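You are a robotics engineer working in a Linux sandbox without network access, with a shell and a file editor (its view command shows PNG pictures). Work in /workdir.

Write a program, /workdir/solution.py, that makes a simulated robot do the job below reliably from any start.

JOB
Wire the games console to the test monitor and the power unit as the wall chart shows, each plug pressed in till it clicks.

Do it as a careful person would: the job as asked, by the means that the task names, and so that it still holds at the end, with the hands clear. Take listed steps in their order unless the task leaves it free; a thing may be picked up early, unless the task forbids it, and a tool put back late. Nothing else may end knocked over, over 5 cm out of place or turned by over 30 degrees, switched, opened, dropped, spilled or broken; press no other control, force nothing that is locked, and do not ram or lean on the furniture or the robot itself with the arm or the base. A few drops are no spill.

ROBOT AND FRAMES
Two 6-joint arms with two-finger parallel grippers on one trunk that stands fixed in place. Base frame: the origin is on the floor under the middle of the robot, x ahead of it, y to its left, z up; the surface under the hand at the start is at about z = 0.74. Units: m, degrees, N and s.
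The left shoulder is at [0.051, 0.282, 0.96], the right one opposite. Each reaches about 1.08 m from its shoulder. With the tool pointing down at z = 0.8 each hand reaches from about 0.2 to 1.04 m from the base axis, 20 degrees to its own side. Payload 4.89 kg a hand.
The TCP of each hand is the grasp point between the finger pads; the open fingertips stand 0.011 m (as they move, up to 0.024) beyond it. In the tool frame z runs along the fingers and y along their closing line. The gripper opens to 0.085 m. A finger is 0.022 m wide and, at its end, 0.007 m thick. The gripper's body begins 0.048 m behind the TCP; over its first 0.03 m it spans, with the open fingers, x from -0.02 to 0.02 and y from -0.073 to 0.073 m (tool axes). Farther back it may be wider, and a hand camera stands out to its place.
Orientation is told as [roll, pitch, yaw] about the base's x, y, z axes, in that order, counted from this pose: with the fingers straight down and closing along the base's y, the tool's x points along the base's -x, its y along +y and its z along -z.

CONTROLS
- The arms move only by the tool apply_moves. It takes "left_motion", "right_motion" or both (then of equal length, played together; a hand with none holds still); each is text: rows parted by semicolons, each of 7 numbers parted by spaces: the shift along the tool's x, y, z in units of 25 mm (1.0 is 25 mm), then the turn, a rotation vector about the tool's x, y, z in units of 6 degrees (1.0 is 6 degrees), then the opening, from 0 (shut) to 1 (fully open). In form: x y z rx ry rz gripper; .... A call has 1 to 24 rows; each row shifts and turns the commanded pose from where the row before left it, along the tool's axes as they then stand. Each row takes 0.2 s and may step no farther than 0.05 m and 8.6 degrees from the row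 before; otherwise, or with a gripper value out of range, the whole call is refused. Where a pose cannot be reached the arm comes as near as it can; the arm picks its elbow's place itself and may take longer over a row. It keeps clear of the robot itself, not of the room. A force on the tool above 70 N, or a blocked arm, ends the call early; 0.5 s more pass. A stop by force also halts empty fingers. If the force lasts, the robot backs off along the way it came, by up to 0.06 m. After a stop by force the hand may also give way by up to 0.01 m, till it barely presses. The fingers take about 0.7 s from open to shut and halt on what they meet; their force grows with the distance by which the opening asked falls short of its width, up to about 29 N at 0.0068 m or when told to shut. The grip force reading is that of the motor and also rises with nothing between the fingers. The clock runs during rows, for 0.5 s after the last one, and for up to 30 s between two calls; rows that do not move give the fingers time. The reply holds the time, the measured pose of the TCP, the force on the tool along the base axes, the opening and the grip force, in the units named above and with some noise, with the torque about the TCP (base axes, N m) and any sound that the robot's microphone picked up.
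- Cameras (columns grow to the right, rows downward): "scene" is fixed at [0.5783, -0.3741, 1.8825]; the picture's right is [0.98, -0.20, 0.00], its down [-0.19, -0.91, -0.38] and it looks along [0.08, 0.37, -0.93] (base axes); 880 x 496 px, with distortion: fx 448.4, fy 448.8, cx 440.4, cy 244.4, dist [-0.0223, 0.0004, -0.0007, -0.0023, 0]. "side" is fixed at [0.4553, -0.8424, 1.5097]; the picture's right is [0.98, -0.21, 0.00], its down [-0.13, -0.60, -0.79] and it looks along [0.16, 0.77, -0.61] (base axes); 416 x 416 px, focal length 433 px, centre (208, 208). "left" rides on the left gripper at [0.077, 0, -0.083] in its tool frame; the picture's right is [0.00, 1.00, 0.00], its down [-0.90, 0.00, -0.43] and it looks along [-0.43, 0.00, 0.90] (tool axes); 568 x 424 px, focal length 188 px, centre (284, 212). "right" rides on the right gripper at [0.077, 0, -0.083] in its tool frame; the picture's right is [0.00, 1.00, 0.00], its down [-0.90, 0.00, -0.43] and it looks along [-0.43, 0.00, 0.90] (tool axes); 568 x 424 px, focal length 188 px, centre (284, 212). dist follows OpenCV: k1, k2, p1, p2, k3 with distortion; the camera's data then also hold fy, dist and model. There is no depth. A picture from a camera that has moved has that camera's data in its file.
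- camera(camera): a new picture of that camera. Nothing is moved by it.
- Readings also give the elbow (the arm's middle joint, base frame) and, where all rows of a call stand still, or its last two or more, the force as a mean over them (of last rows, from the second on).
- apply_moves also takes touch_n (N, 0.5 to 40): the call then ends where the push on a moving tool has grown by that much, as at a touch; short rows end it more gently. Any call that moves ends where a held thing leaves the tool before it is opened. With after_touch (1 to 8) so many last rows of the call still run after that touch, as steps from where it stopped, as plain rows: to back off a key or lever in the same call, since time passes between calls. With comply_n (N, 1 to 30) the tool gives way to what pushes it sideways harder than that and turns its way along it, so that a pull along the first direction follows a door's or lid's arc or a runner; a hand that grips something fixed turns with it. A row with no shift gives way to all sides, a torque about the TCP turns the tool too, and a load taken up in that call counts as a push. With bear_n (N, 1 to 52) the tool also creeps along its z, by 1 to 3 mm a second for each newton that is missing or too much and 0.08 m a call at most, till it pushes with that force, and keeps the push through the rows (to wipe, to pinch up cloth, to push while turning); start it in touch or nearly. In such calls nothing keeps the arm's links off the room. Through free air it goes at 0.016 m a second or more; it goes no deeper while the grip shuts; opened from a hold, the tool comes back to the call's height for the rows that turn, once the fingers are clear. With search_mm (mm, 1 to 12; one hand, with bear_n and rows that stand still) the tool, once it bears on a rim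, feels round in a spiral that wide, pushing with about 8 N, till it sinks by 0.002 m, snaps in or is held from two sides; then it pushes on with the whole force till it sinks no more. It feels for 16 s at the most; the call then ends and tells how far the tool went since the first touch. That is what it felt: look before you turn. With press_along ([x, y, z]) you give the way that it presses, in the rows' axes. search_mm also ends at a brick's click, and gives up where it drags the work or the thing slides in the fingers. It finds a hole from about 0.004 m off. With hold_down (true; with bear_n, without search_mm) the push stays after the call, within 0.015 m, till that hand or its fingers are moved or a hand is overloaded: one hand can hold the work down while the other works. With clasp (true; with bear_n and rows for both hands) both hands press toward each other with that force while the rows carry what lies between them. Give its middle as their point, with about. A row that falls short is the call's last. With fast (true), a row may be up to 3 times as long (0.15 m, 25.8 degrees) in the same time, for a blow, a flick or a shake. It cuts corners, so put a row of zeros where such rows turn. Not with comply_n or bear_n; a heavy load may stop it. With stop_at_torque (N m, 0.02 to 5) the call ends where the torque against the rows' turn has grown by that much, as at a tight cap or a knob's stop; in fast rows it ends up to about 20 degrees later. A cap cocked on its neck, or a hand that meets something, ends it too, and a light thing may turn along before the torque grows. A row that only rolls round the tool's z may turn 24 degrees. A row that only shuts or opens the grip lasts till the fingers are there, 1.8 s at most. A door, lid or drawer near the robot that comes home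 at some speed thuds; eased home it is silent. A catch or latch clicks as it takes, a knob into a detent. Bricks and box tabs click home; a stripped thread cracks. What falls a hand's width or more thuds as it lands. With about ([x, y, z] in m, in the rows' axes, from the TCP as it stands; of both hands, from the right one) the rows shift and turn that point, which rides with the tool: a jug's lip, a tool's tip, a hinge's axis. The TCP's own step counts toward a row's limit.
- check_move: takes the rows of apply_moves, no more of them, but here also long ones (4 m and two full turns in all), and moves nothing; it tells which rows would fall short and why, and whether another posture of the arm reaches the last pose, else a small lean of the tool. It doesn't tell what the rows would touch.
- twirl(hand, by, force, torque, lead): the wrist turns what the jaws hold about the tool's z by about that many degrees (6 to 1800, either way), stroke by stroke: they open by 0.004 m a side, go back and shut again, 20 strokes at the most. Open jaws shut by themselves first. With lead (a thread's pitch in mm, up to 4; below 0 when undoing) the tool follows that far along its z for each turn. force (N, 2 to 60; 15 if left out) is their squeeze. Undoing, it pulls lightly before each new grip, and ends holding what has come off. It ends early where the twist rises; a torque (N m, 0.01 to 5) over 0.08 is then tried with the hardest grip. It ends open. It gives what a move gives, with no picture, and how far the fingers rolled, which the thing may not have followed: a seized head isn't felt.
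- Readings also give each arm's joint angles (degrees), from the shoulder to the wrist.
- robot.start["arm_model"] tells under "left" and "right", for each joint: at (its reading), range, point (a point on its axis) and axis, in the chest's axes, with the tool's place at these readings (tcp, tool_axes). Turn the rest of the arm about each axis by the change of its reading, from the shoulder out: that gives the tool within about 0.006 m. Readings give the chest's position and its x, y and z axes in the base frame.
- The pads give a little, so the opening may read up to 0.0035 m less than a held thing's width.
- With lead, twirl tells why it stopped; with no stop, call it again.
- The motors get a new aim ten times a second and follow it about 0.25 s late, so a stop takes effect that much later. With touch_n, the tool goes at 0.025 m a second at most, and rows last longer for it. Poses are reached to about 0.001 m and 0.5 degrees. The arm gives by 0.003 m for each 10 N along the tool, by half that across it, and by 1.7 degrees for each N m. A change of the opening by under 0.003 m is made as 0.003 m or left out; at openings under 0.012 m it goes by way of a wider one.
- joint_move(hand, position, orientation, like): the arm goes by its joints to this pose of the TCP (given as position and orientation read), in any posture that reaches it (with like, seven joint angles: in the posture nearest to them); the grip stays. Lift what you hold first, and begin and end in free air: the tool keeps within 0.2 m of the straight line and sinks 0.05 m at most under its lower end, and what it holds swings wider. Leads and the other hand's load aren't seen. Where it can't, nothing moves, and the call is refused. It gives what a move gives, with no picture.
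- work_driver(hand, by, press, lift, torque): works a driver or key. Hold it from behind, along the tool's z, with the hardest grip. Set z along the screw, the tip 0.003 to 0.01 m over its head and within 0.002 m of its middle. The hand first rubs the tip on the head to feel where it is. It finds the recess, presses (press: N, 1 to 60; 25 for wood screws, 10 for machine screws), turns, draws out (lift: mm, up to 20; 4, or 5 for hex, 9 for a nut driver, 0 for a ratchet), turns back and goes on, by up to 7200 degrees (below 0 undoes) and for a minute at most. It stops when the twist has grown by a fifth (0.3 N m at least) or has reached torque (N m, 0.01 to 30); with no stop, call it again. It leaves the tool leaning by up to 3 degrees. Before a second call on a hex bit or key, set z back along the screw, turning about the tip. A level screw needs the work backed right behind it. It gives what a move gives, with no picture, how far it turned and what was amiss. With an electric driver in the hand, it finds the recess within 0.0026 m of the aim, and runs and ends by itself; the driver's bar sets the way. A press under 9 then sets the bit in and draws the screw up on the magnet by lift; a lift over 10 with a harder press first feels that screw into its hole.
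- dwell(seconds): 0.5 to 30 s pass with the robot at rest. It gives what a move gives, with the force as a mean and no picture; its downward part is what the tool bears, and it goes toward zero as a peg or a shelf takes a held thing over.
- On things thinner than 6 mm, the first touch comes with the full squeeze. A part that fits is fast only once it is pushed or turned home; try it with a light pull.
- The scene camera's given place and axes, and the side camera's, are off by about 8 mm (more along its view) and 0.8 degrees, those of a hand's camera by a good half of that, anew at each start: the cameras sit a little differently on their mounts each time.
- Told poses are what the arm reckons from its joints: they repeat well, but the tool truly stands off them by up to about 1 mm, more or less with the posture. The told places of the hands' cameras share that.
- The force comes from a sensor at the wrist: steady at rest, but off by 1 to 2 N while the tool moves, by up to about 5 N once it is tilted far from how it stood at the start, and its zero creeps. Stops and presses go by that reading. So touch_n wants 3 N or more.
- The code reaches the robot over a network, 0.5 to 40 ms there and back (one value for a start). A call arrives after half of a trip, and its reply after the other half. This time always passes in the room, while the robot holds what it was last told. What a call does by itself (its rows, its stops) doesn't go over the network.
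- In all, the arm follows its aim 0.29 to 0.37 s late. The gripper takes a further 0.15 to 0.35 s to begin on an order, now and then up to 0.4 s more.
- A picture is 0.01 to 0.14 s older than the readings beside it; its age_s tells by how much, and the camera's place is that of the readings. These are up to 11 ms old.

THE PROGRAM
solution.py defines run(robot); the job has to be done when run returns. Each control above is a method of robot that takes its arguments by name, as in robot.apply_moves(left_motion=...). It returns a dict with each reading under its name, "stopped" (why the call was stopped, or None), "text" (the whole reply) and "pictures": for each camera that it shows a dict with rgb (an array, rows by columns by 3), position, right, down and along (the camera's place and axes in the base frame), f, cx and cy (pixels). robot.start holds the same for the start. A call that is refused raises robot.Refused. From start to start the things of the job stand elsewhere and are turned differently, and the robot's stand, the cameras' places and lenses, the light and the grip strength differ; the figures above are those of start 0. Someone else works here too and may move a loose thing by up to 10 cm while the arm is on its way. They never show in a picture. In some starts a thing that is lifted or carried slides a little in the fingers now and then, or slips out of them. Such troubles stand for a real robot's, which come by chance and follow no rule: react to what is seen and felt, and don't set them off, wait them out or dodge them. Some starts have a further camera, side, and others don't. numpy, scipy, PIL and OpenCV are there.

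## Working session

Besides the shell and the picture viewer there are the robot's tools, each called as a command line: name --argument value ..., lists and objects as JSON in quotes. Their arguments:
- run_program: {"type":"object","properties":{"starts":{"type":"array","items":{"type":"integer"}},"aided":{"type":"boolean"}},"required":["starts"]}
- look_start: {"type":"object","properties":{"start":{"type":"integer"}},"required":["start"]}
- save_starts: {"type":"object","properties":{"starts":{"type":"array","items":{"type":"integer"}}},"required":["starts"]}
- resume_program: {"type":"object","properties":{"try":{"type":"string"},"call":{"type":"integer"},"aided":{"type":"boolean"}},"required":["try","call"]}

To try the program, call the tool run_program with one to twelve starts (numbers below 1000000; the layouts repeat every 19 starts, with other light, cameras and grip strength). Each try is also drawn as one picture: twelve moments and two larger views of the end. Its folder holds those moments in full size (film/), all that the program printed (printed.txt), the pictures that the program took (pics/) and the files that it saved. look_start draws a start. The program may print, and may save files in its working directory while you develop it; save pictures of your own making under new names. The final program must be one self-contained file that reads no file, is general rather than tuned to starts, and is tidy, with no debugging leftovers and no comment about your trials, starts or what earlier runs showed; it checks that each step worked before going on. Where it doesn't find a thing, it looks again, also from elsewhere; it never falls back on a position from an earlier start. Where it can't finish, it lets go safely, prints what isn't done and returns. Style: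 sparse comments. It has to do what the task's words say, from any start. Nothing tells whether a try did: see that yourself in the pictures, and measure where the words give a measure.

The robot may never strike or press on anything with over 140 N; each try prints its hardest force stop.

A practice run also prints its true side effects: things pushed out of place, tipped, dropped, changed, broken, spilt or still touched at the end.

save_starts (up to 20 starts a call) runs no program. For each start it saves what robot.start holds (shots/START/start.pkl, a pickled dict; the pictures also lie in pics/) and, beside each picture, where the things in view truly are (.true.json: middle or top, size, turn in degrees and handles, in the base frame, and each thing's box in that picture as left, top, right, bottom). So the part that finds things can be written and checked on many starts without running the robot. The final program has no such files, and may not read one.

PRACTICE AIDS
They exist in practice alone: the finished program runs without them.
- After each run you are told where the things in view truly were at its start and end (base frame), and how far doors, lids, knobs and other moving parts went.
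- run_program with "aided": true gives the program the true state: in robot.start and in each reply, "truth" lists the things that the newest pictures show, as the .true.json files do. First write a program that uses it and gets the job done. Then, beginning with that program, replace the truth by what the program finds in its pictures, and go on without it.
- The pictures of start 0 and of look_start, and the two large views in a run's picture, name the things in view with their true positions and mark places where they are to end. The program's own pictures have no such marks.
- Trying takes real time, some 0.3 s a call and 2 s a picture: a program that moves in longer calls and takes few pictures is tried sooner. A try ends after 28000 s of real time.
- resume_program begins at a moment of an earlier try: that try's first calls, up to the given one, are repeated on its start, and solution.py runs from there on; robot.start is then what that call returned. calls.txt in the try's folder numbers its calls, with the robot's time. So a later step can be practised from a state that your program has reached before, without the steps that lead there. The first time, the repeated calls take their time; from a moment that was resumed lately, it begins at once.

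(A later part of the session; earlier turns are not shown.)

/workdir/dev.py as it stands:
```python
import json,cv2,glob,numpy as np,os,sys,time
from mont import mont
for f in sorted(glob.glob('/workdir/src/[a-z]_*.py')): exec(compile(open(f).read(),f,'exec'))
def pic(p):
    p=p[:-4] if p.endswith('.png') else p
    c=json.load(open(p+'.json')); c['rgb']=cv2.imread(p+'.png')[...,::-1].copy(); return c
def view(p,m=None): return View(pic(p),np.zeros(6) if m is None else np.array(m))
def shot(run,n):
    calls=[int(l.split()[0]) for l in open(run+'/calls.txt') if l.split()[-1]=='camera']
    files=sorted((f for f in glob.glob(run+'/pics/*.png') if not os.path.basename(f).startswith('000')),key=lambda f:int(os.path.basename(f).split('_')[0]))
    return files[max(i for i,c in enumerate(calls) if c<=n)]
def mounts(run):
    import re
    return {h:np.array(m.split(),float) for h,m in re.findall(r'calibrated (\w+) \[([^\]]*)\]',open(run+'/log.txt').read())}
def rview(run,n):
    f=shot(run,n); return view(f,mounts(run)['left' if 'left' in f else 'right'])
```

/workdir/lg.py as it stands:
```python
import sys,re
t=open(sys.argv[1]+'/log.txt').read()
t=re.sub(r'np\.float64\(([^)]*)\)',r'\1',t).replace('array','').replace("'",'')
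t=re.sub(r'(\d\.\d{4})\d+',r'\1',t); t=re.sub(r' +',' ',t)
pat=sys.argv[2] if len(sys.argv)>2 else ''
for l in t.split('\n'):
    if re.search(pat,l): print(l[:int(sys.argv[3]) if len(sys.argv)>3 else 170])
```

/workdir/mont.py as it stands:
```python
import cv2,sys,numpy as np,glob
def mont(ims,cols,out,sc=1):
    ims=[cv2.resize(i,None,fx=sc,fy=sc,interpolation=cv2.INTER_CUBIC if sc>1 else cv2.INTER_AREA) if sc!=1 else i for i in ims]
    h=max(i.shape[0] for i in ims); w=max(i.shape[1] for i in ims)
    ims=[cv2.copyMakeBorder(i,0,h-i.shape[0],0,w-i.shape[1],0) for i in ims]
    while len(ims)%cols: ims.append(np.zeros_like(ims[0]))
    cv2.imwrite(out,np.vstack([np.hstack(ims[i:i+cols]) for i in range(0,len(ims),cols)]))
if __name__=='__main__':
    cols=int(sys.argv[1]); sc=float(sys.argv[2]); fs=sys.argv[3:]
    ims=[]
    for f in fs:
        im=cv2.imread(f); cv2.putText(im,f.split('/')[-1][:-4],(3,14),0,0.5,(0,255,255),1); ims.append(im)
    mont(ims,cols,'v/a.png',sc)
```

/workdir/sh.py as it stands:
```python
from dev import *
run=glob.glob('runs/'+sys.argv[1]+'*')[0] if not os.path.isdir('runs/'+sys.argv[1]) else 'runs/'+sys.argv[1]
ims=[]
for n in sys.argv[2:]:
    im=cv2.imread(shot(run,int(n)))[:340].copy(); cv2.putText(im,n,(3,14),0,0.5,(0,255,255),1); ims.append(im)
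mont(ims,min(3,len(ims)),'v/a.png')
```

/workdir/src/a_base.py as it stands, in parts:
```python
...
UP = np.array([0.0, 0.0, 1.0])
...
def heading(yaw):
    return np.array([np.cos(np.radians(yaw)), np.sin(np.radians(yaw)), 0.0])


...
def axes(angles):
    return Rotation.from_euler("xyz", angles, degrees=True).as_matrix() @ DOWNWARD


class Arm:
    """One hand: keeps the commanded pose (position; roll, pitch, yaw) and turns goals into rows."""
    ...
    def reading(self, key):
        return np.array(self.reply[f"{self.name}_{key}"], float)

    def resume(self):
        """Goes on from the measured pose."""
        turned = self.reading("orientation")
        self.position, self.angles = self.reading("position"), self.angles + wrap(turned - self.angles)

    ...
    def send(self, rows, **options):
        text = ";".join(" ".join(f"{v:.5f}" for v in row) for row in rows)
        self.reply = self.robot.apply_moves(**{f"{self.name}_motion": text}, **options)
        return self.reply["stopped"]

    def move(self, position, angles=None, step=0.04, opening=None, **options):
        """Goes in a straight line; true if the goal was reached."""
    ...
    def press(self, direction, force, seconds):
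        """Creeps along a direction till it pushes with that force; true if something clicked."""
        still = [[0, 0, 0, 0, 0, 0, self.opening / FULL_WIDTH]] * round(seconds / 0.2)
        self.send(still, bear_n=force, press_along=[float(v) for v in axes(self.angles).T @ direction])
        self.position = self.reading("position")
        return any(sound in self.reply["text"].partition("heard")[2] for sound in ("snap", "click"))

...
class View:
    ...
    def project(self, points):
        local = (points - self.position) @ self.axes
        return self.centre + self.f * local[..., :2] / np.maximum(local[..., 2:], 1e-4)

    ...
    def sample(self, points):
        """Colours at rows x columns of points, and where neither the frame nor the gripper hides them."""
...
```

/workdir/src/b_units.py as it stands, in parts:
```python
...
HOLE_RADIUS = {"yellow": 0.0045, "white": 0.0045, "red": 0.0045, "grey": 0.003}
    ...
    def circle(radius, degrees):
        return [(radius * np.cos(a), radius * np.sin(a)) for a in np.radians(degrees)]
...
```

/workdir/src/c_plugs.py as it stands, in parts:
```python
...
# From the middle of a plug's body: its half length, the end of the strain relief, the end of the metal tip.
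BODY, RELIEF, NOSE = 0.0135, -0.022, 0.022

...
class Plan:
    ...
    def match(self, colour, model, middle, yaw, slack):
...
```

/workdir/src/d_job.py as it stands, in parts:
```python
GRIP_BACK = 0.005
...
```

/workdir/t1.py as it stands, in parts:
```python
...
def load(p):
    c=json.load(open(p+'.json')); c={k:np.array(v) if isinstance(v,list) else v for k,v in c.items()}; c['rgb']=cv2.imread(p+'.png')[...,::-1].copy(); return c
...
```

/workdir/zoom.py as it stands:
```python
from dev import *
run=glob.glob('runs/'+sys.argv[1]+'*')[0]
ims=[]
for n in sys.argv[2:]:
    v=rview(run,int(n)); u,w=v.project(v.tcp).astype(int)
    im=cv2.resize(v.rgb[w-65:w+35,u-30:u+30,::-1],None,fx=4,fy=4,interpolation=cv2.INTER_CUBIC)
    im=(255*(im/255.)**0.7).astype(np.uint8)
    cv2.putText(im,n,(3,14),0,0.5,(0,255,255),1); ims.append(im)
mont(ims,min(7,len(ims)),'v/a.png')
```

View /workdir/v/a.png

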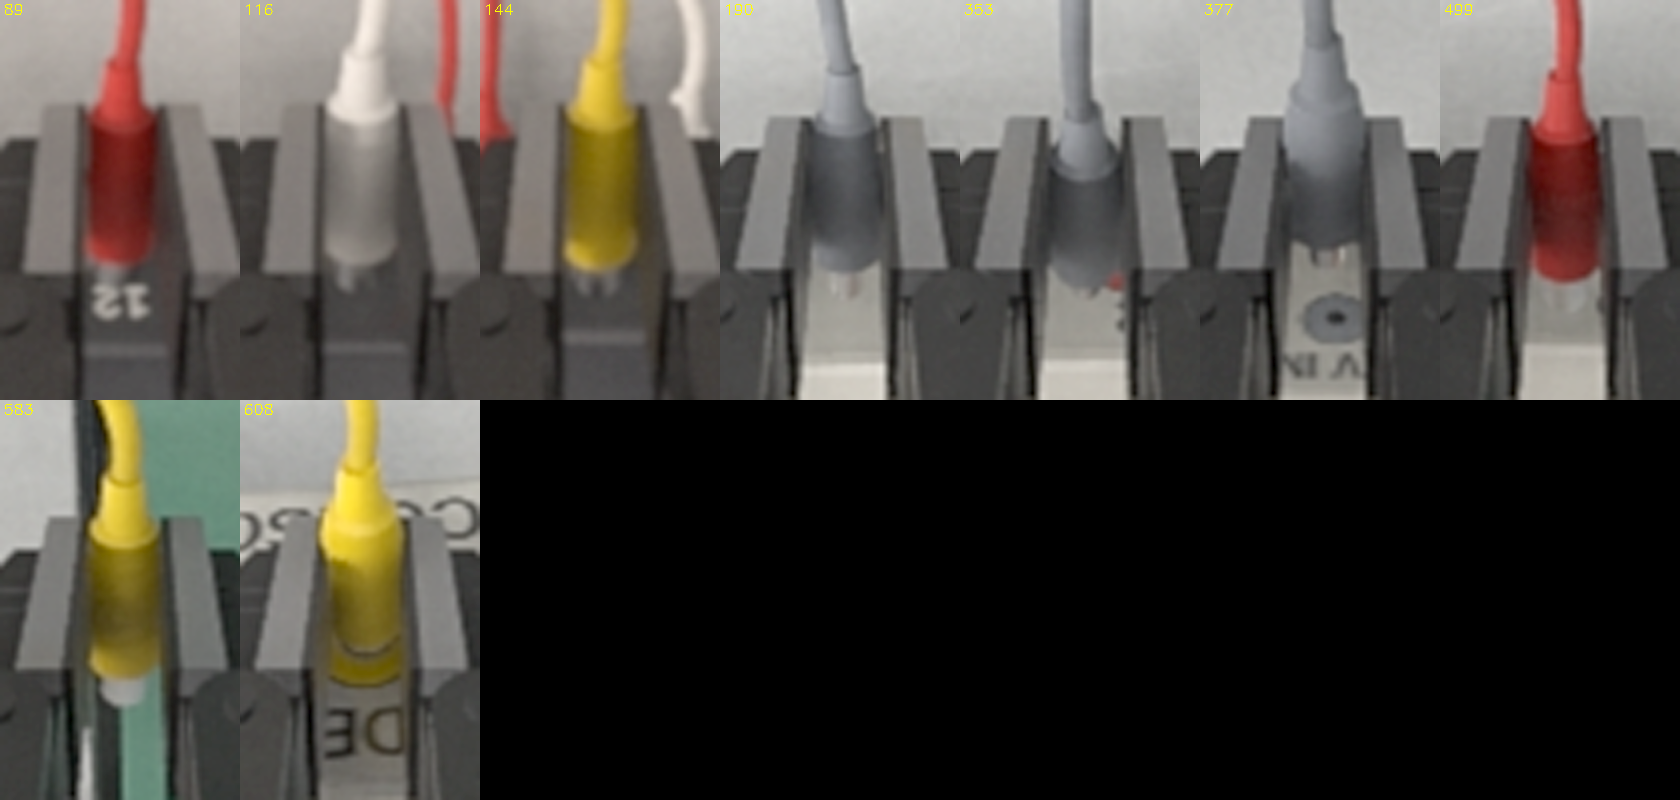

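```bash
cd /workdir && cat > held.py <<'E'
from dev import *
import re
for r in sys.argv[1:]:
  for run in sorted(glob.glob('runs/'+r+'*')):
    log=open(run+'/log.txt').read().split('\n')
    last=None
    for i,l in enumerate(log):
        m=re.match(r'\[(\d+) .*pinched roll (\S+) touch (\S+) width (\S+)',l)
        if m: last=m.groups()
        m=re.match(r'\[(\d+) \S+ socket (.*?) \[',l)
        if m:
            n=int(m[1]); v=rview(run,n)
            t=[x for x in json.load(open(run+'/truth_%03d.json'%n)) if 'plug' in x['name']]
            x=min(t,key=lambda x:np.linalg.norm(x['centre']-v.tcp))
            res=[re.sub(r' +',' ',k.split('] ',1)[1])[:62] for k in log[i+1:i+5] if 'pressed' in k or 'harder' in k][:1]
            print(run[-7:],n,m[2],last[2:],((x['centre']-v.tcp)@v.tool*1000).round(1),x['tilt'],res)
E
python3 held.py 015; python3 lg.py runs/015_start5 '' 130 | grep -v "found\|heard\|neighb\|socket"| tail -48
```

```text
_start1 89 monitor R ('0.0034', '0.0115') [-8.2  0.6 21.1] 88 ['pressed 0 touch [ 1.6 -0.2 -0.1] travel [8.5 0.1 1. ] True [-2']
_start1 116 monitor L ('0.0000', '0.0115') [-6.3  0.3 19.5] 90 ['pressed 0 touch [ 4.2 -0.4 -0.2] travel [2.2 0.1 1.6] False [-']
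_start1 144 monitor VIDEO ('-0.0002', '0.0115') [-7.2  0.3 19.9] 90 ['pressed 0 touch [ 2. -0.2 -0.4] travel [5.7 1.7 2.1] False [-2']
_start1 353 console 9 V ('0.0003', '0.0124') [-8.3 -1.  18.3] 75 ['pressed 0 touch [ 1.6 0.4 -0.1] travel [ 0.5 -0.2 0.7] False [']
_start1 499 console R ('0.0001', '0.0115') [-7.9 -0.4 20.7] 90 ['pressed 0 touch [ 2. -0.1 -0.5] travel [10.3 -0.5 0.4] True [-']
_start1 583 console VIDEO ('0.0002', '0.0120') [-6.5 -1.2 19.1] 85 ['pressed 0 touch [ 3.5 0.2 -0.5] travel [ 3.3 -0. 1. ] False [-']
_start5 89 monitor VIDEO ('-0.0002', '0.0116') [-9.8 -1.  19.2] 90 ['pressed 0 touch [0.9 0.3 0.1] travel [11.7 1.9 1. ] True [-18.']
_start5 116 monitor L ('0.0000', '0.0116') [-7.7 -0.5 19.9] 91 ['pressed 0 touch [ 3.2 -0.3 -0.3] travel [8.1 0.9 1.1] True [-2']
_start5 143 monitor R ('0.0001', '0.0116') [-9.1 -0.6 19.8] 94 ['pressed 0 touch [ 1.9 0.2 -0.5] travel [ 1.6 -0.2 1.3] False [']
_start5 196 console 9 V ('-0.0004', '0.0116') [-8.3  0.7 19.6] 90 ['pressed 0 touch [ 3. -0.5 -0.3] travel [8.4 0.8 0.5] True [-25']
_start5 225 power unit 9 V ('-0.0001', '0.0116') [-9.  -0.2 19.4] 89 ['pressed 0 touch [0.7 0.3 0. ] travel [0.6 0.1 0.8] False [-24.']
_start5 275 monitor 12 V ('0.0039', '0.0119') [-9.  -0.8 20.2] 99 ['pressed 0 touch [ 0.5 0.3 -0.3] travel [ 7.1 -1.3 -2.2] False ']
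_start5 316 power unit 12 V ('0.0001', '0.0116') [-10.7  -0.5  20.1] 90 ['pressed 0 touch [ 0.1 0.6 -0.2] travel [ 0.8 -0.2 0.8] False [']
_start5 357 console R ('-0.0005', '0.0116') [-8.  -0.4 20.2] 90 ['pressed 0 touch [ 3.2 0. -0.4] travel [6.9 0.3 0.6] True [-25.']
_start5 400 console L ('-0.0007', '0.0116') [-7.7  0.  19.9] 90 ['pressed 0 touch [ 4.3 0. -0.2] travel [6.5 0.3 0.2] True [-25.']
_start5 446 console VIDEO ('-0.0006', '0.0125') [-6.  -0.1 16.5] 71 ['pressed 0 touch [ 5.9 -0. -0.1] travel [2.7 0.5 1.8] False [-2']
_start5 497 console VIDEO ('-0.0006', '0.0116') [-7.8  0.2 20.2] 90 ['pressed 0 touch [ 4. -0.1 -0.4] travel [8.4 0.8 0. ] True [-24']
[149 248s] pressed 0 touch [ 1.9 0.2 -0.5] travel [ 1.6 -0.2 1.3] False [-23.9 -4.1 6.4]
[154 256s] pressed 0.0017 touch [2.3 0. 0.9] travel [ 3.8 0. -0.3] False [-24.1 -4.5 3.1]
[155 258s] harder travel [11.3 4.2 -1.2] False [-37.8 3.9 2.4]
[160 265s] pressed -0.0017 touch [-5.2 -1.7 0. ] travel [9.3 2. 0. ] False [-15.9 -2.5 1.5]
[161 267s] harder travel [23.2 6.9 -0.1] True [-35.5 4.6 7. ]
[168 277s] == console 9 V left -0.0 by left
[179 293s] pinched roll 0 touch -0.0004 width 0.0116
[190 308s] tug [0. 0.071] [0.66 0.51]
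[202 341s] pressed 0 touch [ 3. -0.5 -0.3] travel [8.4 0.8 0.5] True [-25.3 6. 4.4]
[209 351s] == power unit 9 V right 0.0 by right
[220 366s] pinched roll 0 touch -0.0001 width 0.0116
[231 394s] pressed 0 touch [0.7 0.3 0. ] travel [0.6 0.1 0.8] False [-24.5 -0.6 5.5]
[236 401s] pressed 0.0017 touch [ 1.3 -0. 1.4] travel [6.9 0.1 0.5] True [-16.8 1.5 4.9]
[241 406s] == monitor 12 V right 0.0 by right
[255 433s] == monitor 12 V right 0.0 by right
[270 454s] pinched roll 0 touch 0.0039 width 0.0119
[281 487s] pressed 0 touch [ 0.5 0.3 -0.3] travel [ 7.1 -1.3 -2.2] False [-25.1 -6.3 1.7]
[282 490s] harder travel [12.3 -0.9 -2.3] False [-40.5 -7.9 4.7]
[287 496s] pressed 0.0017 touch [-6.9 -0.6 -1. ] travel [11.5 -0.7 0.3] True [-16.4 -7.5 0.9]
[292 501s] == power unit 12 V right 0.0 by right
[300 510s] == power unit 12 V right 0.0 by right
[311 524s] pinched roll 0 touch 0.0001 width 0.0116
[322 545s] pressed 0 touch [ 0.1 0.6 -0.2] travel [ 0.8 -0.2 0.8] False [-26.6 0. 7.2]
[327 552s] pressed 0.0017 touch [ 0.6 -0.3 1.3] travel [ 8.4 -0.4 0.2] True [-19.3 -0.1 4.4]
[334 561s] == console R left -0.0 by left
[349 581s] pinched roll 0 touch -0.0005 width 0.0116
[363 611s] pressed 0 touch [ 3.2 0. -0.4] travel [6.9 0.3 0.6] True [-25.6 4.1 3.8]
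[368 616s] == console VIDEO left -0.0 by left
[374 628s] == console L left -0.0 by right
[384 643s] == console L left -0.0 by left
[395 657s] pinched roll 0 touch -0.0007 width 0.0116
[406 678s] pressed 0 touch [ 4.3 0. -0.2] travel [6.5 0.3 0.2] True [-25.6 3.8 3.8]
[411 683s] == console VIDEO left -0.0 by left
[415 688s] pulling out yellow at [0.7622 0.0994 0.746 ] 112.0 cost 4.0 of 21
[422 700s] pinched roll 0 touch -0.0005 width 0.0023
[427 707s] == console VIDEO left -0.0 by left
[438 721s] pinched roll 0 touch -0.0006 width 0.0125
[452 753s] pressed 0 touch [ 5.9 -0. -0.1] travel [2.7 0.5 1.8] False [-25.7 3.2 8.1]
[453 756s] harder travel [3.9 0.4 1.2] False [-43.6 3.7 11.2]
[458 765s] pressed 0.0017 touch [ 5.9 -0. 0. ] travel [3.8 0.7 1.1] False [-26.5 4. 6.8]
[459 767s] harder travel [4.8 0.6 1.2] False [-45. 4.7 9.4]
[464 775s] pressed -0.0017 touch [ 1.3 -0. -3.2] travel [9. 0.9 3.7] False [-24.4 3.8 11.5]
[465 777s] harder travel [10.4 0.7 3.6] False [-43.1 5.2 14.5]
[471 786s] laying down yellow [0.7339 0.2808 0.746 ] 0.0314
[477 796s] == console VIDEO left -0.0 by left
[492 814s] pinched roll 0 touch -0.0006 width 0.0116
[503 836s] pressed 0 touch [ 4. -0.1 -0.4] travel [8.4 0.8 0. ] True [-24.4 3.7 4.9]
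```

```bash
cd /workdir && cat > held.py <<'E'
from dev import *
import re
def plugs_at(run,n):
    calls=[int(l.split()[0]) for l in open(run+'/calls.txt') if l.split()[-1]=='camera']
    n=max(c for c in calls if c<=n)
    return n,[x for x in json.load(open(run+'/truth_%03d.json'%n)) if 'plug' in x['name']]
if __name__=='__main__':
 for r in sys.argv[1:]:
  for run in sorted(glob.glob('runs/'+r+'*')):
    log=open(run+'/log.txt').read().split('\n')
    for i,l in enumerate(log):
        m=re.match(r'\[(\d+) .*pinched roll (\S+) touch (\S+) width (\S+)',l)
        if m and float(m[4])>0.0105:
            n,t=plugs_at(run,int(m[1])); v=rview(run,n)
            x=min(t,key=lambda x:np.linalg.norm(x['centre']-v.tcp+0.1*UP))
            print(run[-7:],m[1],n,m[2],m[3],m[4],x['name'][:5],x['centre'],x['yaw'],x['tilt'],x['foot_top_z'])
E
python3 held.py 015; python3 sh.py 015_start1 312 391 568 >/dev/null; cp v/a.png v/b.png;  python3 sh.py 015_start5 263 415 431 >/dev/null; python3 -c "
import cv2,numpy as np
cv2.imwrite('/workdir/v/a.png',np.vstack([cv2.imread('/workdir/v/b.png'),cv2.imread('/workdir/v/a.png')]))"
```

```text
_start1 84 77 0 0.0034 0.0115 red p [0.633, -0.245, 0.746] -167.0 88 [0.74, 0.753]
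_start1 111 104 0 0.0000 0.0115 white [0.717, -0.273, 0.746] -170.0 90 [0.74, 0.752]
_start1 139 132 0 -0.0002 0.0115 yello [0.7, -0.142, 0.746] 178.0 90 [0.74, 0.752]
_start1 173 166 0 0.0041 0.0115 grey  [0.681, 0.212, 0.746] 171.0 90 [0.74, 0.752]
_start1 253 246 0 0.0003 0.0115 grey  [0.711, 0.066, 0.747] 41.0 83 [0.737, 0.757]
_start1 319 312 0 0.0003 0.0124 grey  [0.733, 0.167, 0.748] 97.0 74 [0.736, 0.761]
_start1 398 391 0 0.0002 0.0124 grey  [0.686, 0.119, 0.749] 43.0 71 [0.735, 0.762]
_start1 446 439 0 0.0003 0.0115 grey  [0.676, 0.338, 0.748] 141.0 72 [0.737, 0.76]
_start1 494 487 0 0.0001 0.0115 red p [0.507, 0.298, 0.746] 154.0 90 [0.74, 0.752]
_start1 543 536 0 0.0003 0.0115 yello [0.722, 0.393, 0.746] 162.0 90 [0.74, 0.752]
_start1 575 568 0 0.0002 0.0120 yello [0.686, 0.336, 0.747] 88.0 85 [0.737, 0.757]
_start1 651 644 0 0.0004 0.0129 yello [0.686, 0.373, 0.779] 89.0 88 [0.77, 0.787]
_start1 676 669 0 0.0005 0.0131 yello [0.686, 0.373, 0.779] 89.0 88 [0.77, 0.788]
_start1 701 694 0 0.0003 0.0129 yello [0.686, 0.373, 0.779] 89.0 87 [0.77, 0.788]
_start1 726 719 0 0.0003 0.0108 yello [0.686, 0.373, 0.779] 89.0 87 [0.77, 0.788]
_start1 764 757 0 0.0043 0.0115 white [0.563, 0.272, 0.746] 138.0 90 [0.74, 0.752]
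_start1 1139 1132 0 0.0006 0.0136 yello [0.685, 0.373, 0.778] 89.0 90 [0.77, 0.786]
_start1 1164 1157 0 0.0006 0.0115 yello [0.685, 0.373, 0.779] 89.0 88 [0.77, 0.787]
_start1 1205 1198 0 0.0004 0.0115 yello [0.63, 0.387, 0.746] 111.0 88 [0.737, 0.755]
_start5 84 77 0 -0.0002 0.0116 yello [0.757, -0.312, 0.746] -180.0 90 [0.74, 0.752]
_start5 111 104 0 0.0000 0.0116 white [0.784, -0.243, 0.746] -180.0 90 [0.74, 0.752]
_start5 138 131 0 0.0001 0.0116 red p [0.679, -0.273, 0.746] -172.0 90 [0.74, 0.752]
_start5 179 172 0 -0.0004 0.0116 grey  [0.531, 0.216, 0.746] -174.0 90 [0.74, 0.752]
_start5 220 213 0 -0.0001 0.0116 grey  [0.582, -0.26, 0.746] -175.0 90 [0.74, 0.752]
_start5 270 263 0 0.0039 0.0119 grey  [0.681, 0.151, 0.746] -176.0 90 [0.74, 0.752]
_start5 311 304 0 0.0001 0.0116 grey  [0.728, -0.44, 0.746] 174.0 90 [0.738, 0.754]
_start5 349 342 0 -0.0005 0.0116 red p [0.605, 0.205, 0.746] -179.0 90 [0.74, 0.752]
_start5 395 388 0 -0.0007 0.0116 white [0.786, 0.298, 0.746] 151.0 90 [0.74, 0.752]
_start5 438 431 0 -0.0006 0.0125 yello [0.752, 0.101, 0.749] -3.0 71 [0.736, 0.762]
_start5 492 485 0 -0.0006 0.0116 yello [0.738, 0.289, 0.746] 122.0 90 [0.738, 0.754]
```

View /workdir/v/a.png

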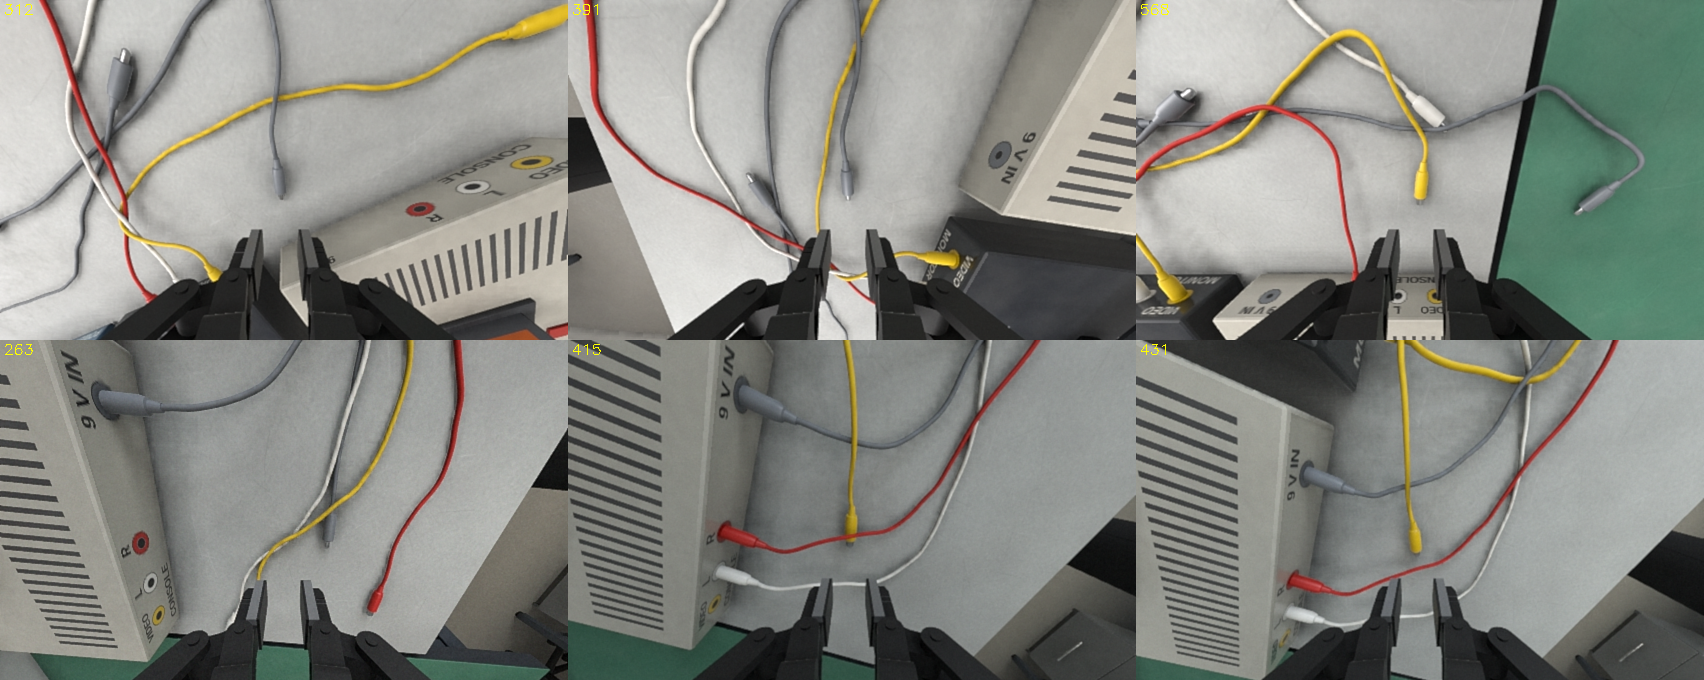

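```bash
cd /workdir
python3 lg.py runs/015_start5 'socket|calib|steadied' 150 | head -9; sed -n '89,97p' runs/015_start5/calls.txt; cat > exp_head.py <<'E'

np.set_printoptions(precision=1, suppress=True, linewidth=200)
def mk(robot,name,opening=0):
    robot.start.setdefault("chest position",[0,0,0.96]); robot.start.setdefault("arm_model",{"left":{"point":[[0.06,0.42,0]]},"right":{"point":[[0.06,-0.42,0]]}})
    a=Arm(robot,name); a.opening=opening; return a
def truth(robot,arm):
    r=robot.camera(camera=arm.name)
    t=[x for x in r['truth'] if 'plug' in x['name']]
    x=min(t,key=lambda x:np.linalg.norm(x['centre']-arm.position))
    return "%s y%d t%d"%((np.array(x['centre'])*1000).astype(int),x['yaw'],x['tilt'])
def show(tag,robot,arm,sock,tipv,t=True):
    arm.resume()
    tip=arm.position+axes(arm.angles)@tipv
    F=arm.reading('ft_force'); T=arm.reading('torque')+np.cross(arm.position-tip,F)
    print(tag,'tip',(tip-sock)*1000,'ang',arm.angles,'F',F,'T',(T*100),'SNAP' if 'heard' in arm.reply['text'] else '',(arm.reply['stopped'] or '')[:50] if 'as much' not in (arm.reply['stopped'] or '') else '',truth(robot,arm) if t else '')
E
cat > mkexp.sh <<'E'
#!/bin/bash
cd /workdir; cat src/a_base.py src/b_units.py src/c_plugs.py exp_head.py $1 > solution.py
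E
chmod +x mkexp.sh; cat > e1.py <<'E'
def run(robot):
    arm=mk(robot,'right'); tipv=np.array([-0.0278,0,0.0200]); f=heading(0)
    sock=np.array([0.8425,-0.0265,0.7780])
    sock=SOCK
    for pitch in (8,-8):
        ang=np.array([0,pitch,0.]); off=axes(ang)@tipv
        arm.move(sock-off-0.02*f+0.02*UP,ang); arm.move(sock-off-0.008*f)
        arm.move(sock-off+0.003*f,step=0.001,touch_n=3); show('touch%d'%pitch,robot,arm,sock,tipv)
        for F in (6,10):
            arm.press(f,F,1.2); show(' p%d'%F,robot,arm,sock,tipv)
        if pitch==8:
            arm.move(sock-off-0.008*f,ang,step=0.002); show(' out',robot,arm,sock,tipv)
    still=[[0,0,0,0,0,0,0]]*8
    try:
        arm.send(still,bear_n=10,comply_n=2,about=list(tipv),press_along=[-1,0,0]); show(' comply',robot,arm,sock,tipv)
    except robot.Refused as e: print(e)
    try:
        arm.send(still,bear_n=25,search_mm=3,about=list(tipv),press_along=[-1,0,0]); show(' search',robot,arm,sock,tipv); print(arm.reply['text'][:300])
    except robot.Refused as e: print(e)
E
```

```text
[20 26s] calibrated left [ 0.0009 -0.0007 -0.0017 0.0083 0.0081 0.0001] 0.0529 {console: (([0.8493, 0.159 , 0.7778]), -0.0874), monitor: (([ 0.8141, -
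[23 34s] steadied console 0.0016 [0.8509 0.159 0.7778]
[39 57s] calibrated right [ 0.0016 -0.0036 0.0004 -0.0007 -0.0086 0.0021] 0.0430 {monitor: (([ 0.8146, -0.1182, 0.777 ]), 5.1031), power unit: (([ 0.8
[44 72s] steadied monitor 0.0280 [ 0.8426 -0.1157 0.777 ]
[51 86s] steadied power unit 0.0305 [ 0.844 -0.3297 0.777 ]
[89 151s] socket monitor VIDEO [ 0.8364 -0.037 0.777 ] [0.8026 0.9503 0. ] 4.4
[116 192s] socket monitor L [ 0.8426 -0.0765 0.777 ] [2.8843 2.3851 0. ] 4.4
[143 236s] socket monitor R [ 0.8449 -0.1178 0.777 ] [-0.8731 0.588 0. ] 4.4
[196 329s] socket console 9 V [0.8505 0.0673 0.7778] [-0.3016 0.0752 0. ] -0.2
89 150.7 s camera
90 153.8 s apply_moves
91 155.7 s apply_moves
92 156.7 s dwell
93 157.5 s apply_moves
94 159.9 s apply_moves
95 162.2 s apply_moves
96 163.2 s dwell
97 164.0 s apply_moves
```

```bash
cd /workdir && sed -i 's/tipv=np.array(\[-0.0278,0,0.0200\])/tipv=np.array([-0.0238,0,0.0197])/; /sock=SOCK/d; s/sock=np.array(\[0.8425,-0.0265,0.7780\])/sock=np.array([0.8004,0.0264,0.7778])/' e1.py && ./mkexp.sh e1.py
```

```text
(no output)
```

resume_program --try "015_start1" --call 116 --aided true

```text
start 1: the program ran to its end; ended at 233 s after 22 calls; force stops 0; side effects: rig lead b is still touched; picture: runs/016_start1/film.png
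truly, at the start (base frame, m): yellow phono lead middle [0.71, 0.119, 0.743]; yellow phono plug middle [0.719, 0.379, 0.746], turned 178.0 degrees; yellow phono plug middle [0.7, -0.142, 0.746], turned 178.0 degrees; white phono lead middle [0.663, -0.022, 0.743]; white phono plug middle [0.629, 0.23, 0.746], turned 177.0 degrees; white phono plug middle [0.717, -0.273, 0.746], turned -170.0 degrees; red phono lead middle [0.577, 0.009, 0.743]; red phono plug middle [0.525, 0.264, 0.746], turned -168.0 degrees; red phono plug middle [0.633, -0.245, 0.746], turned -167.0 degrees; grey supply lead middle [0.657, -0.087, 0.743]; grey supply plug middle [0.619, 0.165, 0.746], turned 177.0 degrees; grey supply plug middle [0.699, -0.342, 0.746], turned -174.0 degrees; grey supply lead middle [0.641, -0.048, 0.743]; grey supply plug middle [0.681, 0.211, 0.746], turned 173.0 degrees; grey supply plug middle [0.603, -0.307, 0.746], turned 173.0 degrees; power unit middle [0.856, -0.227, 0.773], turned -91.0 degrees
truly, at the end (base frame, m): yellow phono lead middle [0.71, 0.119, 0.743]; yellow phono plug middle [0.719, 0.379, 0.746], turned 178.0 degrees; yellow phono plug middle [0.7, -0.142, 0.746], turned 178.0 degrees; white phono lead middle [0.647, 0.094, 0.749]; white phono plug middle [0.626, 0.322, 0.746], turned -171.0 degrees; white phono plug middle [0.787, 0.026, 0.776], turned -90.0 degrees; red phono lead middle [0.588, 0.08, 0.749]; red phono plug middle [0.519, 0.299, 0.746], turned 178.0 degrees; red phono plug middle [0.791, -0.016, 0.778], turned -90.0 degrees; grey supply lead middle [0.657, -0.085, 0.743]; grey supply plug middle [0.616, 0.17, 0.746], turned 178.0 degrees; grey supply plug middle [0.699, -0.342, 0.746], turned -174.0 degrees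; grey supply lead middle [0.64, -0.045, 0.743]; grey supply plug middle [0.681, 0.212, 0.746], turned 172.0 degrees; grey supply plug middle [0.605, -0.303, 0.746], turned 172.0 degrees; test monitor middle [0.906, -0.01, 0.864], turned -90.0 degrees
touch8 tip [ 2.2  0.  -0.3] ang [0.3 7.7 0. ] F [ 1.   0.1 -0.6] T [5.8 1.  0.8]   [785  26 780] y-90 t82
 p6 tip [ 2.3 -0.1 -0.4] ang [0.1 8.1 0. ] F [-5.5 -1.8  0.8] T [11.1 -1.9  1.7]   [785  26 780] y-90 t82
 p10 tip [ 3.  -0.2  0.1] ang [0.1 8.2 0. ] F [-9.3 -2.4  1. ] T [ 5.5 -8.2  2.9]   [786  26 780] y-90 t82
 out tip [-5.   0.1 -0.6] ang [0.1 7.8 0. ] F [-0.1  0.2 -0.6] T [-5.5 -2.5  1.6]   [778  26 779] y-90 t82
touch-8 tip [1.4 0.1 0.2] ang [-0.1 -8.1  0. ] F [-0.6  0.5 -0.7] T [-7.8  2.2 -1.3]   [785  26 775] y-90 t98
 p6 tip [1.8 0.  0.5] ang [-0.2 -7.9  0. ] F [-7.  -1.7 -0.1] T [-1.2  3.4  1.5]   [785  26 776] y-90 t98
 p10 tip [2.1 0.  0.6] ang [-0.2 -7.8  0. ] F [-9.5 -2.4  0.5] T [-2.1  8.8  2.4]   [785  26 776] y-90 t98
 comply tip [ 3.  -0.2  0.7] ang [-0.1 -7.7  0.2] F [-11.9   0.2  -1. ] T [-7.3  1.9 -2.6]   [786  26 776] y-90 t98
 search tip [ 3.6 -0.2  0.9] ang [ 0.2 -8.6  0.3] F [-2.2  0.5 -1.4] T [-12.8   2.8  -9.4]  stopped in row 8 (right hand): it sank and bears a [787  26 776] y-90 t98
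clock: 232.8
left_position: [0.4998, 0.5971, 0.9992]
left_orientation: [-0.2, -0.3, -0.1]
left_ft_force: [0.0, -0.1, 0.0]
left_mean force: [0.1, -0.36, 0.11]
left_torque: [0.03, 0.01, 0.0]
left_width: 0.0221
left_grip_force: 0.0
left_joint angles: [-38.5, -1.4, 0.0, 112.9, 111.6, 89.7, -38.6]
left_e
```

```bash
cd /workdir && cat > e1.py <<'E'
def run(robot):
    arm=mk(robot,'right'); tipv=np.array([-0.0238,0,0.0197]); f=heading(0)
    sock=np.array([0.8004,0.0264,0.7778])
    pitch=10
    ang=np.array([0,pitch,0.]); off=axes(ang)@tipv
    arm.move(sock-off-0.02*f+0.02*UP,ang); arm.move(sock-off-0.008*f)
    arm.move(sock-off+0.004*f,step=0.001,touch_n=4); show('touch%d'%pitch,robot,arm,sock,tipv,False)
    for F in (18,25,25):
        arm.press(f,F,1.2); show(' p%d'%F,robot,arm,sock,tipv)
    for d in (3,-3,-3,-3,-3,-3):
        rows=[[0,0,0,0,d/6/3,0,0]]*3+[[0]*7]*2
        arm.send(rows,bear_n=25,about=list(tipv),press_along=list(axes(arm.angles).T@f)); c='heard' in arm.reply['text']; show(' rock%d'%d,robot,arm,sock,tipv)
        if c: break
E
./mkexp.sh e1.py
```

```text
(no output)
```

resume_program --try "015_start1" --call 116 --aided true

```text
start 1: the program ran to its end; ended at 221 s after 19 calls; force stops 0; side effects: rig lead b is still touched; picture: runs/017_start1/film.png
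truly, at the start (base frame, m): yellow phono lead middle [0.71, 0.119, 0.743]; yellow phono plug middle [0.719, 0.379, 0.746], turned 178.0 degrees; yellow phono plug middle [0.7, -0.142, 0.746], turned 178.0 degrees; white phono lead middle [0.663, -0.022, 0.743]; white phono plug middle [0.629, 0.23, 0.746], turned 177.0 degrees; white phono plug middle [0.717, -0.273, 0.746], turned -170.0 degrees; red phono lead middle [0.577, 0.009, 0.743]; red phono plug middle [0.525, 0.264, 0.746], turned -168.0 degrees; red phono plug middle [0.633, -0.245, 0.746], turned -167.0 degrees; grey supply lead middle [0.657, -0.087, 0.743]; grey supply plug middle [0.619, 0.165, 0.746], turned 177.0 degrees; grey supply plug middle [0.699, -0.342, 0.746], turned -174.0 degrees; grey supply lead middle [0.641, -0.048, 0.743]; grey supply plug middle [0.681, 0.211, 0.746], turned 173.0 degrees; grey supply plug middle [0.603, -0.307, 0.746], turned 173.0 degrees; power unit middle [0.856, -0.227, 0.773], turned -91.0 degrees
truly, at the end (base frame, m): yellow phono lead middle [0.71, 0.119, 0.743]; yellow phono plug middle [0.719, 0.379, 0.746], turned 178.0 degrees; yellow phono plug middle [0.7, -0.142, 0.746], turned 178.0 degrees; white phono lead middle [0.65, 0.094, 0.752]; white phono plug middle [0.622, 0.321, 0.746], turned -171.0 degrees; white phono plug middle [0.791, 0.026, 0.778], turned -90.0 degrees; red phono lead middle [0.588, 0.08, 0.749]; red phono plug middle [0.52, 0.299, 0.746], turned 178.0 degrees; red phono plug middle [0.791, -0.016, 0.778], turned -90.0 degrees; grey supply lead middle [0.657, -0.086, 0.743]; grey supply plug middle [0.616, 0.169, 0.746], turned 180.0 degrees; grey supply lead middle [0.64, -0.045, 0.743]; grey supply plug middle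 [0.681, 0.212, 0.746], turned 172.0 degrees; test monitor middle [0.906, -0.01, 0.864], turned -90.0 degrees; games console middle [0.906, 0.26, 0.802], turned -90.0 degrees; power unit middle [0.905, -0.227, 0.773], turned -90.0 degrees
touch10 tip [ 2.1 -0.   0.3] ang [0.2 9.9 0. ] F [-0.7 -0.2 -0.4] T [ 5.5 -6.4  0.4]   
 p18 tip [ 3.4 -0.1 -0. ] ang [-0.1 10.9 -0.1] F [-19.   -4.7   2.9] T [ 9.2 -8.6  3.4]   [787  26 781] y-90 t79
 p25 tip [ 3.5 -0.1 -0. ] ang [-0.1 11.1 -0.1] F [-24.2  -5.6   4.5] T [  6.4 -14.1   6.1]   [787  26 781] y-90 t79
 p25 tip [ 3.5 -0.1 -0. ] ang [-0.2 11.2  0. ] F [-24.2  -5.6   4.6] T [  6.4 -10.    6.1]   [787  26 781] y-90 t79
 rock3 tip [ 4.1 -0.2 -1. ] ang [-0.2 13.7  0. ] F [-24.9  -5.3   2.5] T [  4.1 -17.1   5. ]   [787  26 781] y-90 t79
 rock-3 tip [ 4.4 -0.2 -0.5] ang [-0.3 11.9  0. ] F [-27.7  -3.8   2.4] T [-3.8  5.6  1.6]   [787  26 781] y-90 t79
 rock-3 tip [ 5.3 -0.2 -0.1] ang [-0.5  8.4  0. ] F [-27.   -6.4   3.5] T [8.8 1.2 6.7]   [787  26 780] y-90 t82
 rock-3 tip [ 6.  -0.   0.3] ang [-0.3  5.3  0. ] F [-26.8  -6.3   3.2] T [4.8 1.5 6.1]   [787  26 779] y-90 t85
 rock-3 tip [10.1 -0.2  0.2] ang [-0.1  1.7  0. ] F [-22.8  -4.7   1.8] T [  0.6 -12.3   7. ] SNAP  [791  26 778] y-90 t88
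```

```bash
cd /workdir && cat > t15.py <<'E'
from dev import *
import re
def samples(pats):
  for r in pats:
   for run in sorted(glob.glob('runs/'+r+'*')):
    for l in open(run+'/log.txt'):
        m=re.match(r'\[(\d+) \S+ socket (.*?) \[',l)
        if m:
            n=int(m[1]); v=rview(run,n)
            t=[x for x in json.load(open(run+'/truth_%03d.json'%n)) if 'plug' in x['name']]
            x=min(t,key=lambda x:np.linalg.norm(x['centre']-v.tcp))
            yield run,n,v,x
if __name__=='__main__':
  ims=[]
  for run,n,v,x in samples(['015']):
    a,b=np.meshgrid(np.arange(0.035,-0.045,-0.00025),np.arange(-0.009,0.009,0.00025),indexing='ij')
    pts=v.tcp+np.stack([a,b,np.full_like(a,0.014)],-1)@v.tool.T
    im=v.sample(pts)[0][...,::-1]
    im=(255*(np.clip(im,0,255)/255.)**0.6).astype(np.uint8).copy()
    im=cv2.resize(im,None,fx=1.3,fy=2)
    cv2.putText(im,'%d t%d'%(n,x['tilt']),(1,14),0,0.45,(0,0,0),1); ims.append(im)
  mont(ims,17,'v/a.png')
E
python3 t15.py
```

```text
(no output)
```

View /workdir/v/a.png

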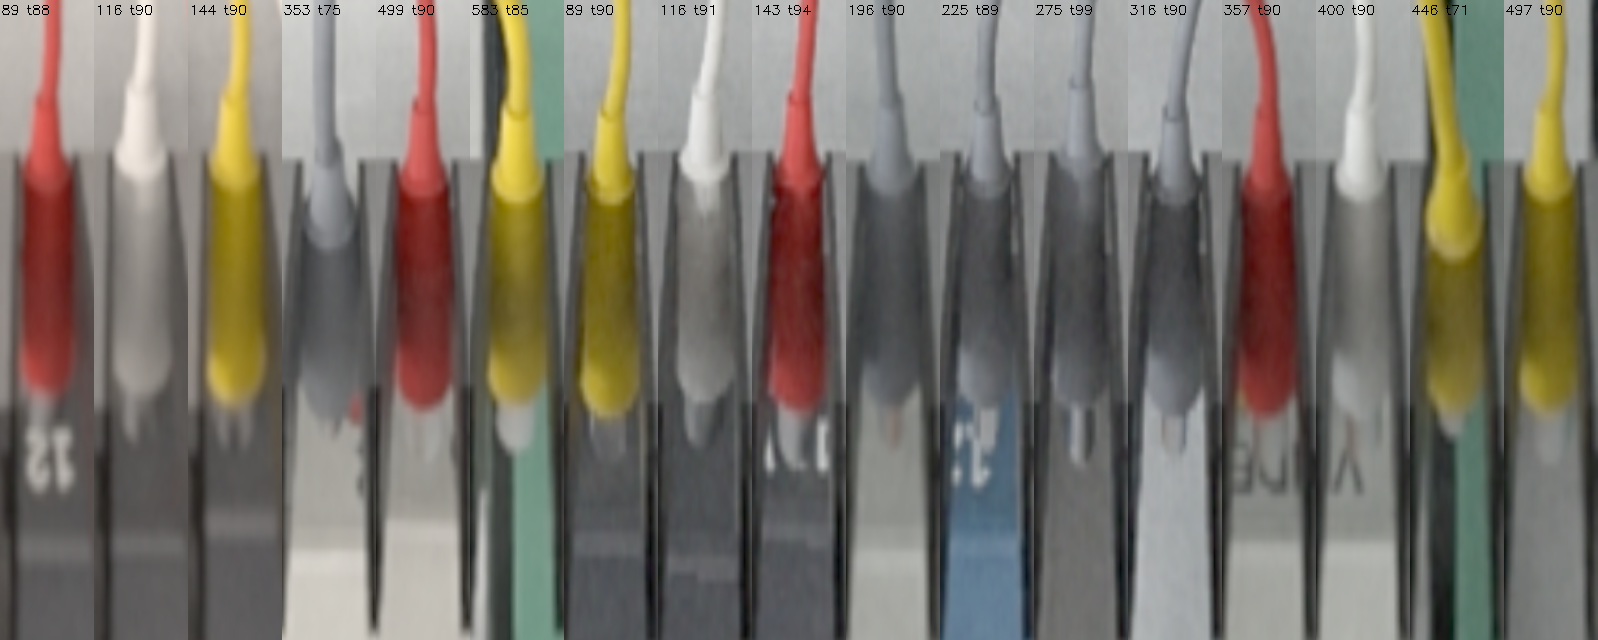

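```bash
cd /workdir && cat >> src/c_plugs.py <<'E'


def held_pose(views, colour, drop):
    """The tip (tool axes) and the nose-down pitch of the plug in the fingers, by the rims of its parts."""
    ahead, pitch = np.meshgrid(np.arange(-0.004, 0.0141, 0.00025), np.radians(np.arange(-16, 27)), indexing="ij")
    zero = np.zeros_like(pitch)
    along, top = np.stack([-np.cos(pitch), zero, np.sin(pitch)], -1), np.stack([-np.sin(pitch), zero, -np.cos(pitch)], -1)
    middle = np.stack([-ahead, zero, drop - 0.009 * np.abs(np.sin(pitch))], -1)
    arc = np.radians(np.arange(-40, 41, 10))[:, None, None, None]
    score = -((ahead - GRIP_BACK) / 0.02) ** 2 - 0.3 * np.abs(pitch)
    for place, radius, weight in RIMS + ((NOSE, HOLE_RADIUS[colour] - 0.0004, 0.4),):
        rim = middle + place * along + radius * (np.cos(arc) * top + np.sin(arc) * np.array([0, 1, 0]))
        for view in views:
            before, behind = (np.log(view.sample(view.tcp + (rim + (shift, 0, 0)).reshape(len(arc), -1, 3) @ view.tool.T)[0] + 20)
                              for shift in (-0.0006, 0.0006))
            step = np.linalg.norm((before - behind).mean(0), axis=-1).reshape(pitch.shape)
            score = score + weight * np.sqrt(step) / len(views)
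    best = np.unravel_index(np.argmax(score), score.shape)
    return middle[best] + NOSE * along[best], float(np.degrees(pitch[best]))
E
sed -i 's/^BODY, RELIEF, NOSE = 0.0135, -0.022, 0.022/&\nGRIP_BACK = 0.005\n# The rims that show on a held plug: place along it, radius, and how far they are trusted.\nRIMS = ((RELIEF, 0.0027, 0.4), (-BODY, 0.0055, 1.0), (BODY, 0.0055, 1.0))/' src/c_plugs.py; sed -i '/^GRIP_BACK = 0.005/d' src/d_job.py
cat > t16.py <<'E'
from t15 import *
import dev
S=list(samples(sys.argv[1:] or ['015']))
for run,n,v,x in S:
    c=(x['centre']-v.tcp)@v.tool; th=np.radians(90-x['tilt'])
    tip=c+0.018*np.array([-np.cos(th),0,np.sin(th)])
    drop=0.0222 if (run[-1],n) in (('1',89),('5',275)) else 0.020
    t,p=held_pose([v],x['name'].split()[0],drop)
    print(run[-2:],n,x['name'][:4],90-x['tilt'],round(p),((t-tip)*1000).round(1)[[0,2]])
E
python3 t16.py
```

```text
t1 89 red  2 -8 [-1.4 -3.8]
t1 116 whit 0 0 [1.  0.5]
t1 144 yell 0 3 [2.  0.7]
t1 353 grey 15 13 [-0.5 -0. ]
t1 499 red  0 2 [ 1.2 -0.3]
t1 583 yell 5 5 [0.2 0.4]
t5 89 yell 0 3 [2.9 1.5]
t5 116 whit -1 -1 [ 1.7 -0.1]
t5 143 red  -4 -2 [2.4 0.3]
t5 196 grey 0 1 [1.6 0.6]
t5 225 grey 1 1 [1.8 0.5]
t5 275 grey -9 -6 [2.1 1.6]
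t5 316 grey 0 2 [3.  0.3]
t5 357 red  0 -3 [ 1.1 -1.9]
t5 400 whit 0 -1 [-0.3 -0.4]
t5 446 yell 19 10 [-5.9 -0.1]
t5 497 yell 0 2 [0.8 0.3]
```

```bash
cd /workdir && cat > t17.py <<'E'
from t15 import *
S=list(samples(['015']))
ims=[]
for k in (0,2,13,15,3,11):
    run,n,v,x=S[k]
    drop=0.0222 if (run[-1],n) in (('1',89),('5',275)) else 0.020
    t,p=held_pose([v],x['name'].split()[0],drop); p=np.radians(p)
    al=np.array([-np.cos(p),0,np.sin(p)]); top=np.array([-np.sin(p),0,-np.cos(p)]); mid=t-NOSE*al
    u,w=v.project(v.tcp).astype(int); Z=9
    im=cv2.resize(v.rgb[w-58:w+14,u-14:u+15,::-1],None,fx=Z,fy=Z,interpolation=cv2.INTER_CUBIC)
    im=(255*(im/255.)**0.6).astype(np.uint8)
    for s,r,_ in RIMS+((NOSE,0.004,0),):
        for a in np.radians([-90,-40,0,40,90]):
            q=v.project(v.tcp+v.tool@(mid+s*al+r*(np.cos(a)*top+np.sin(a)*np.array([0,1,0]))))
            cv2.circle(im,tuple(((q-(u-14,w-58)+0.5)*Z).astype(int)),2,(255,0,0),-1)
    ims.append(im)
mont(ims,6,'v/a.png')
E
python3 t17.py
```

```text
(no output)
```

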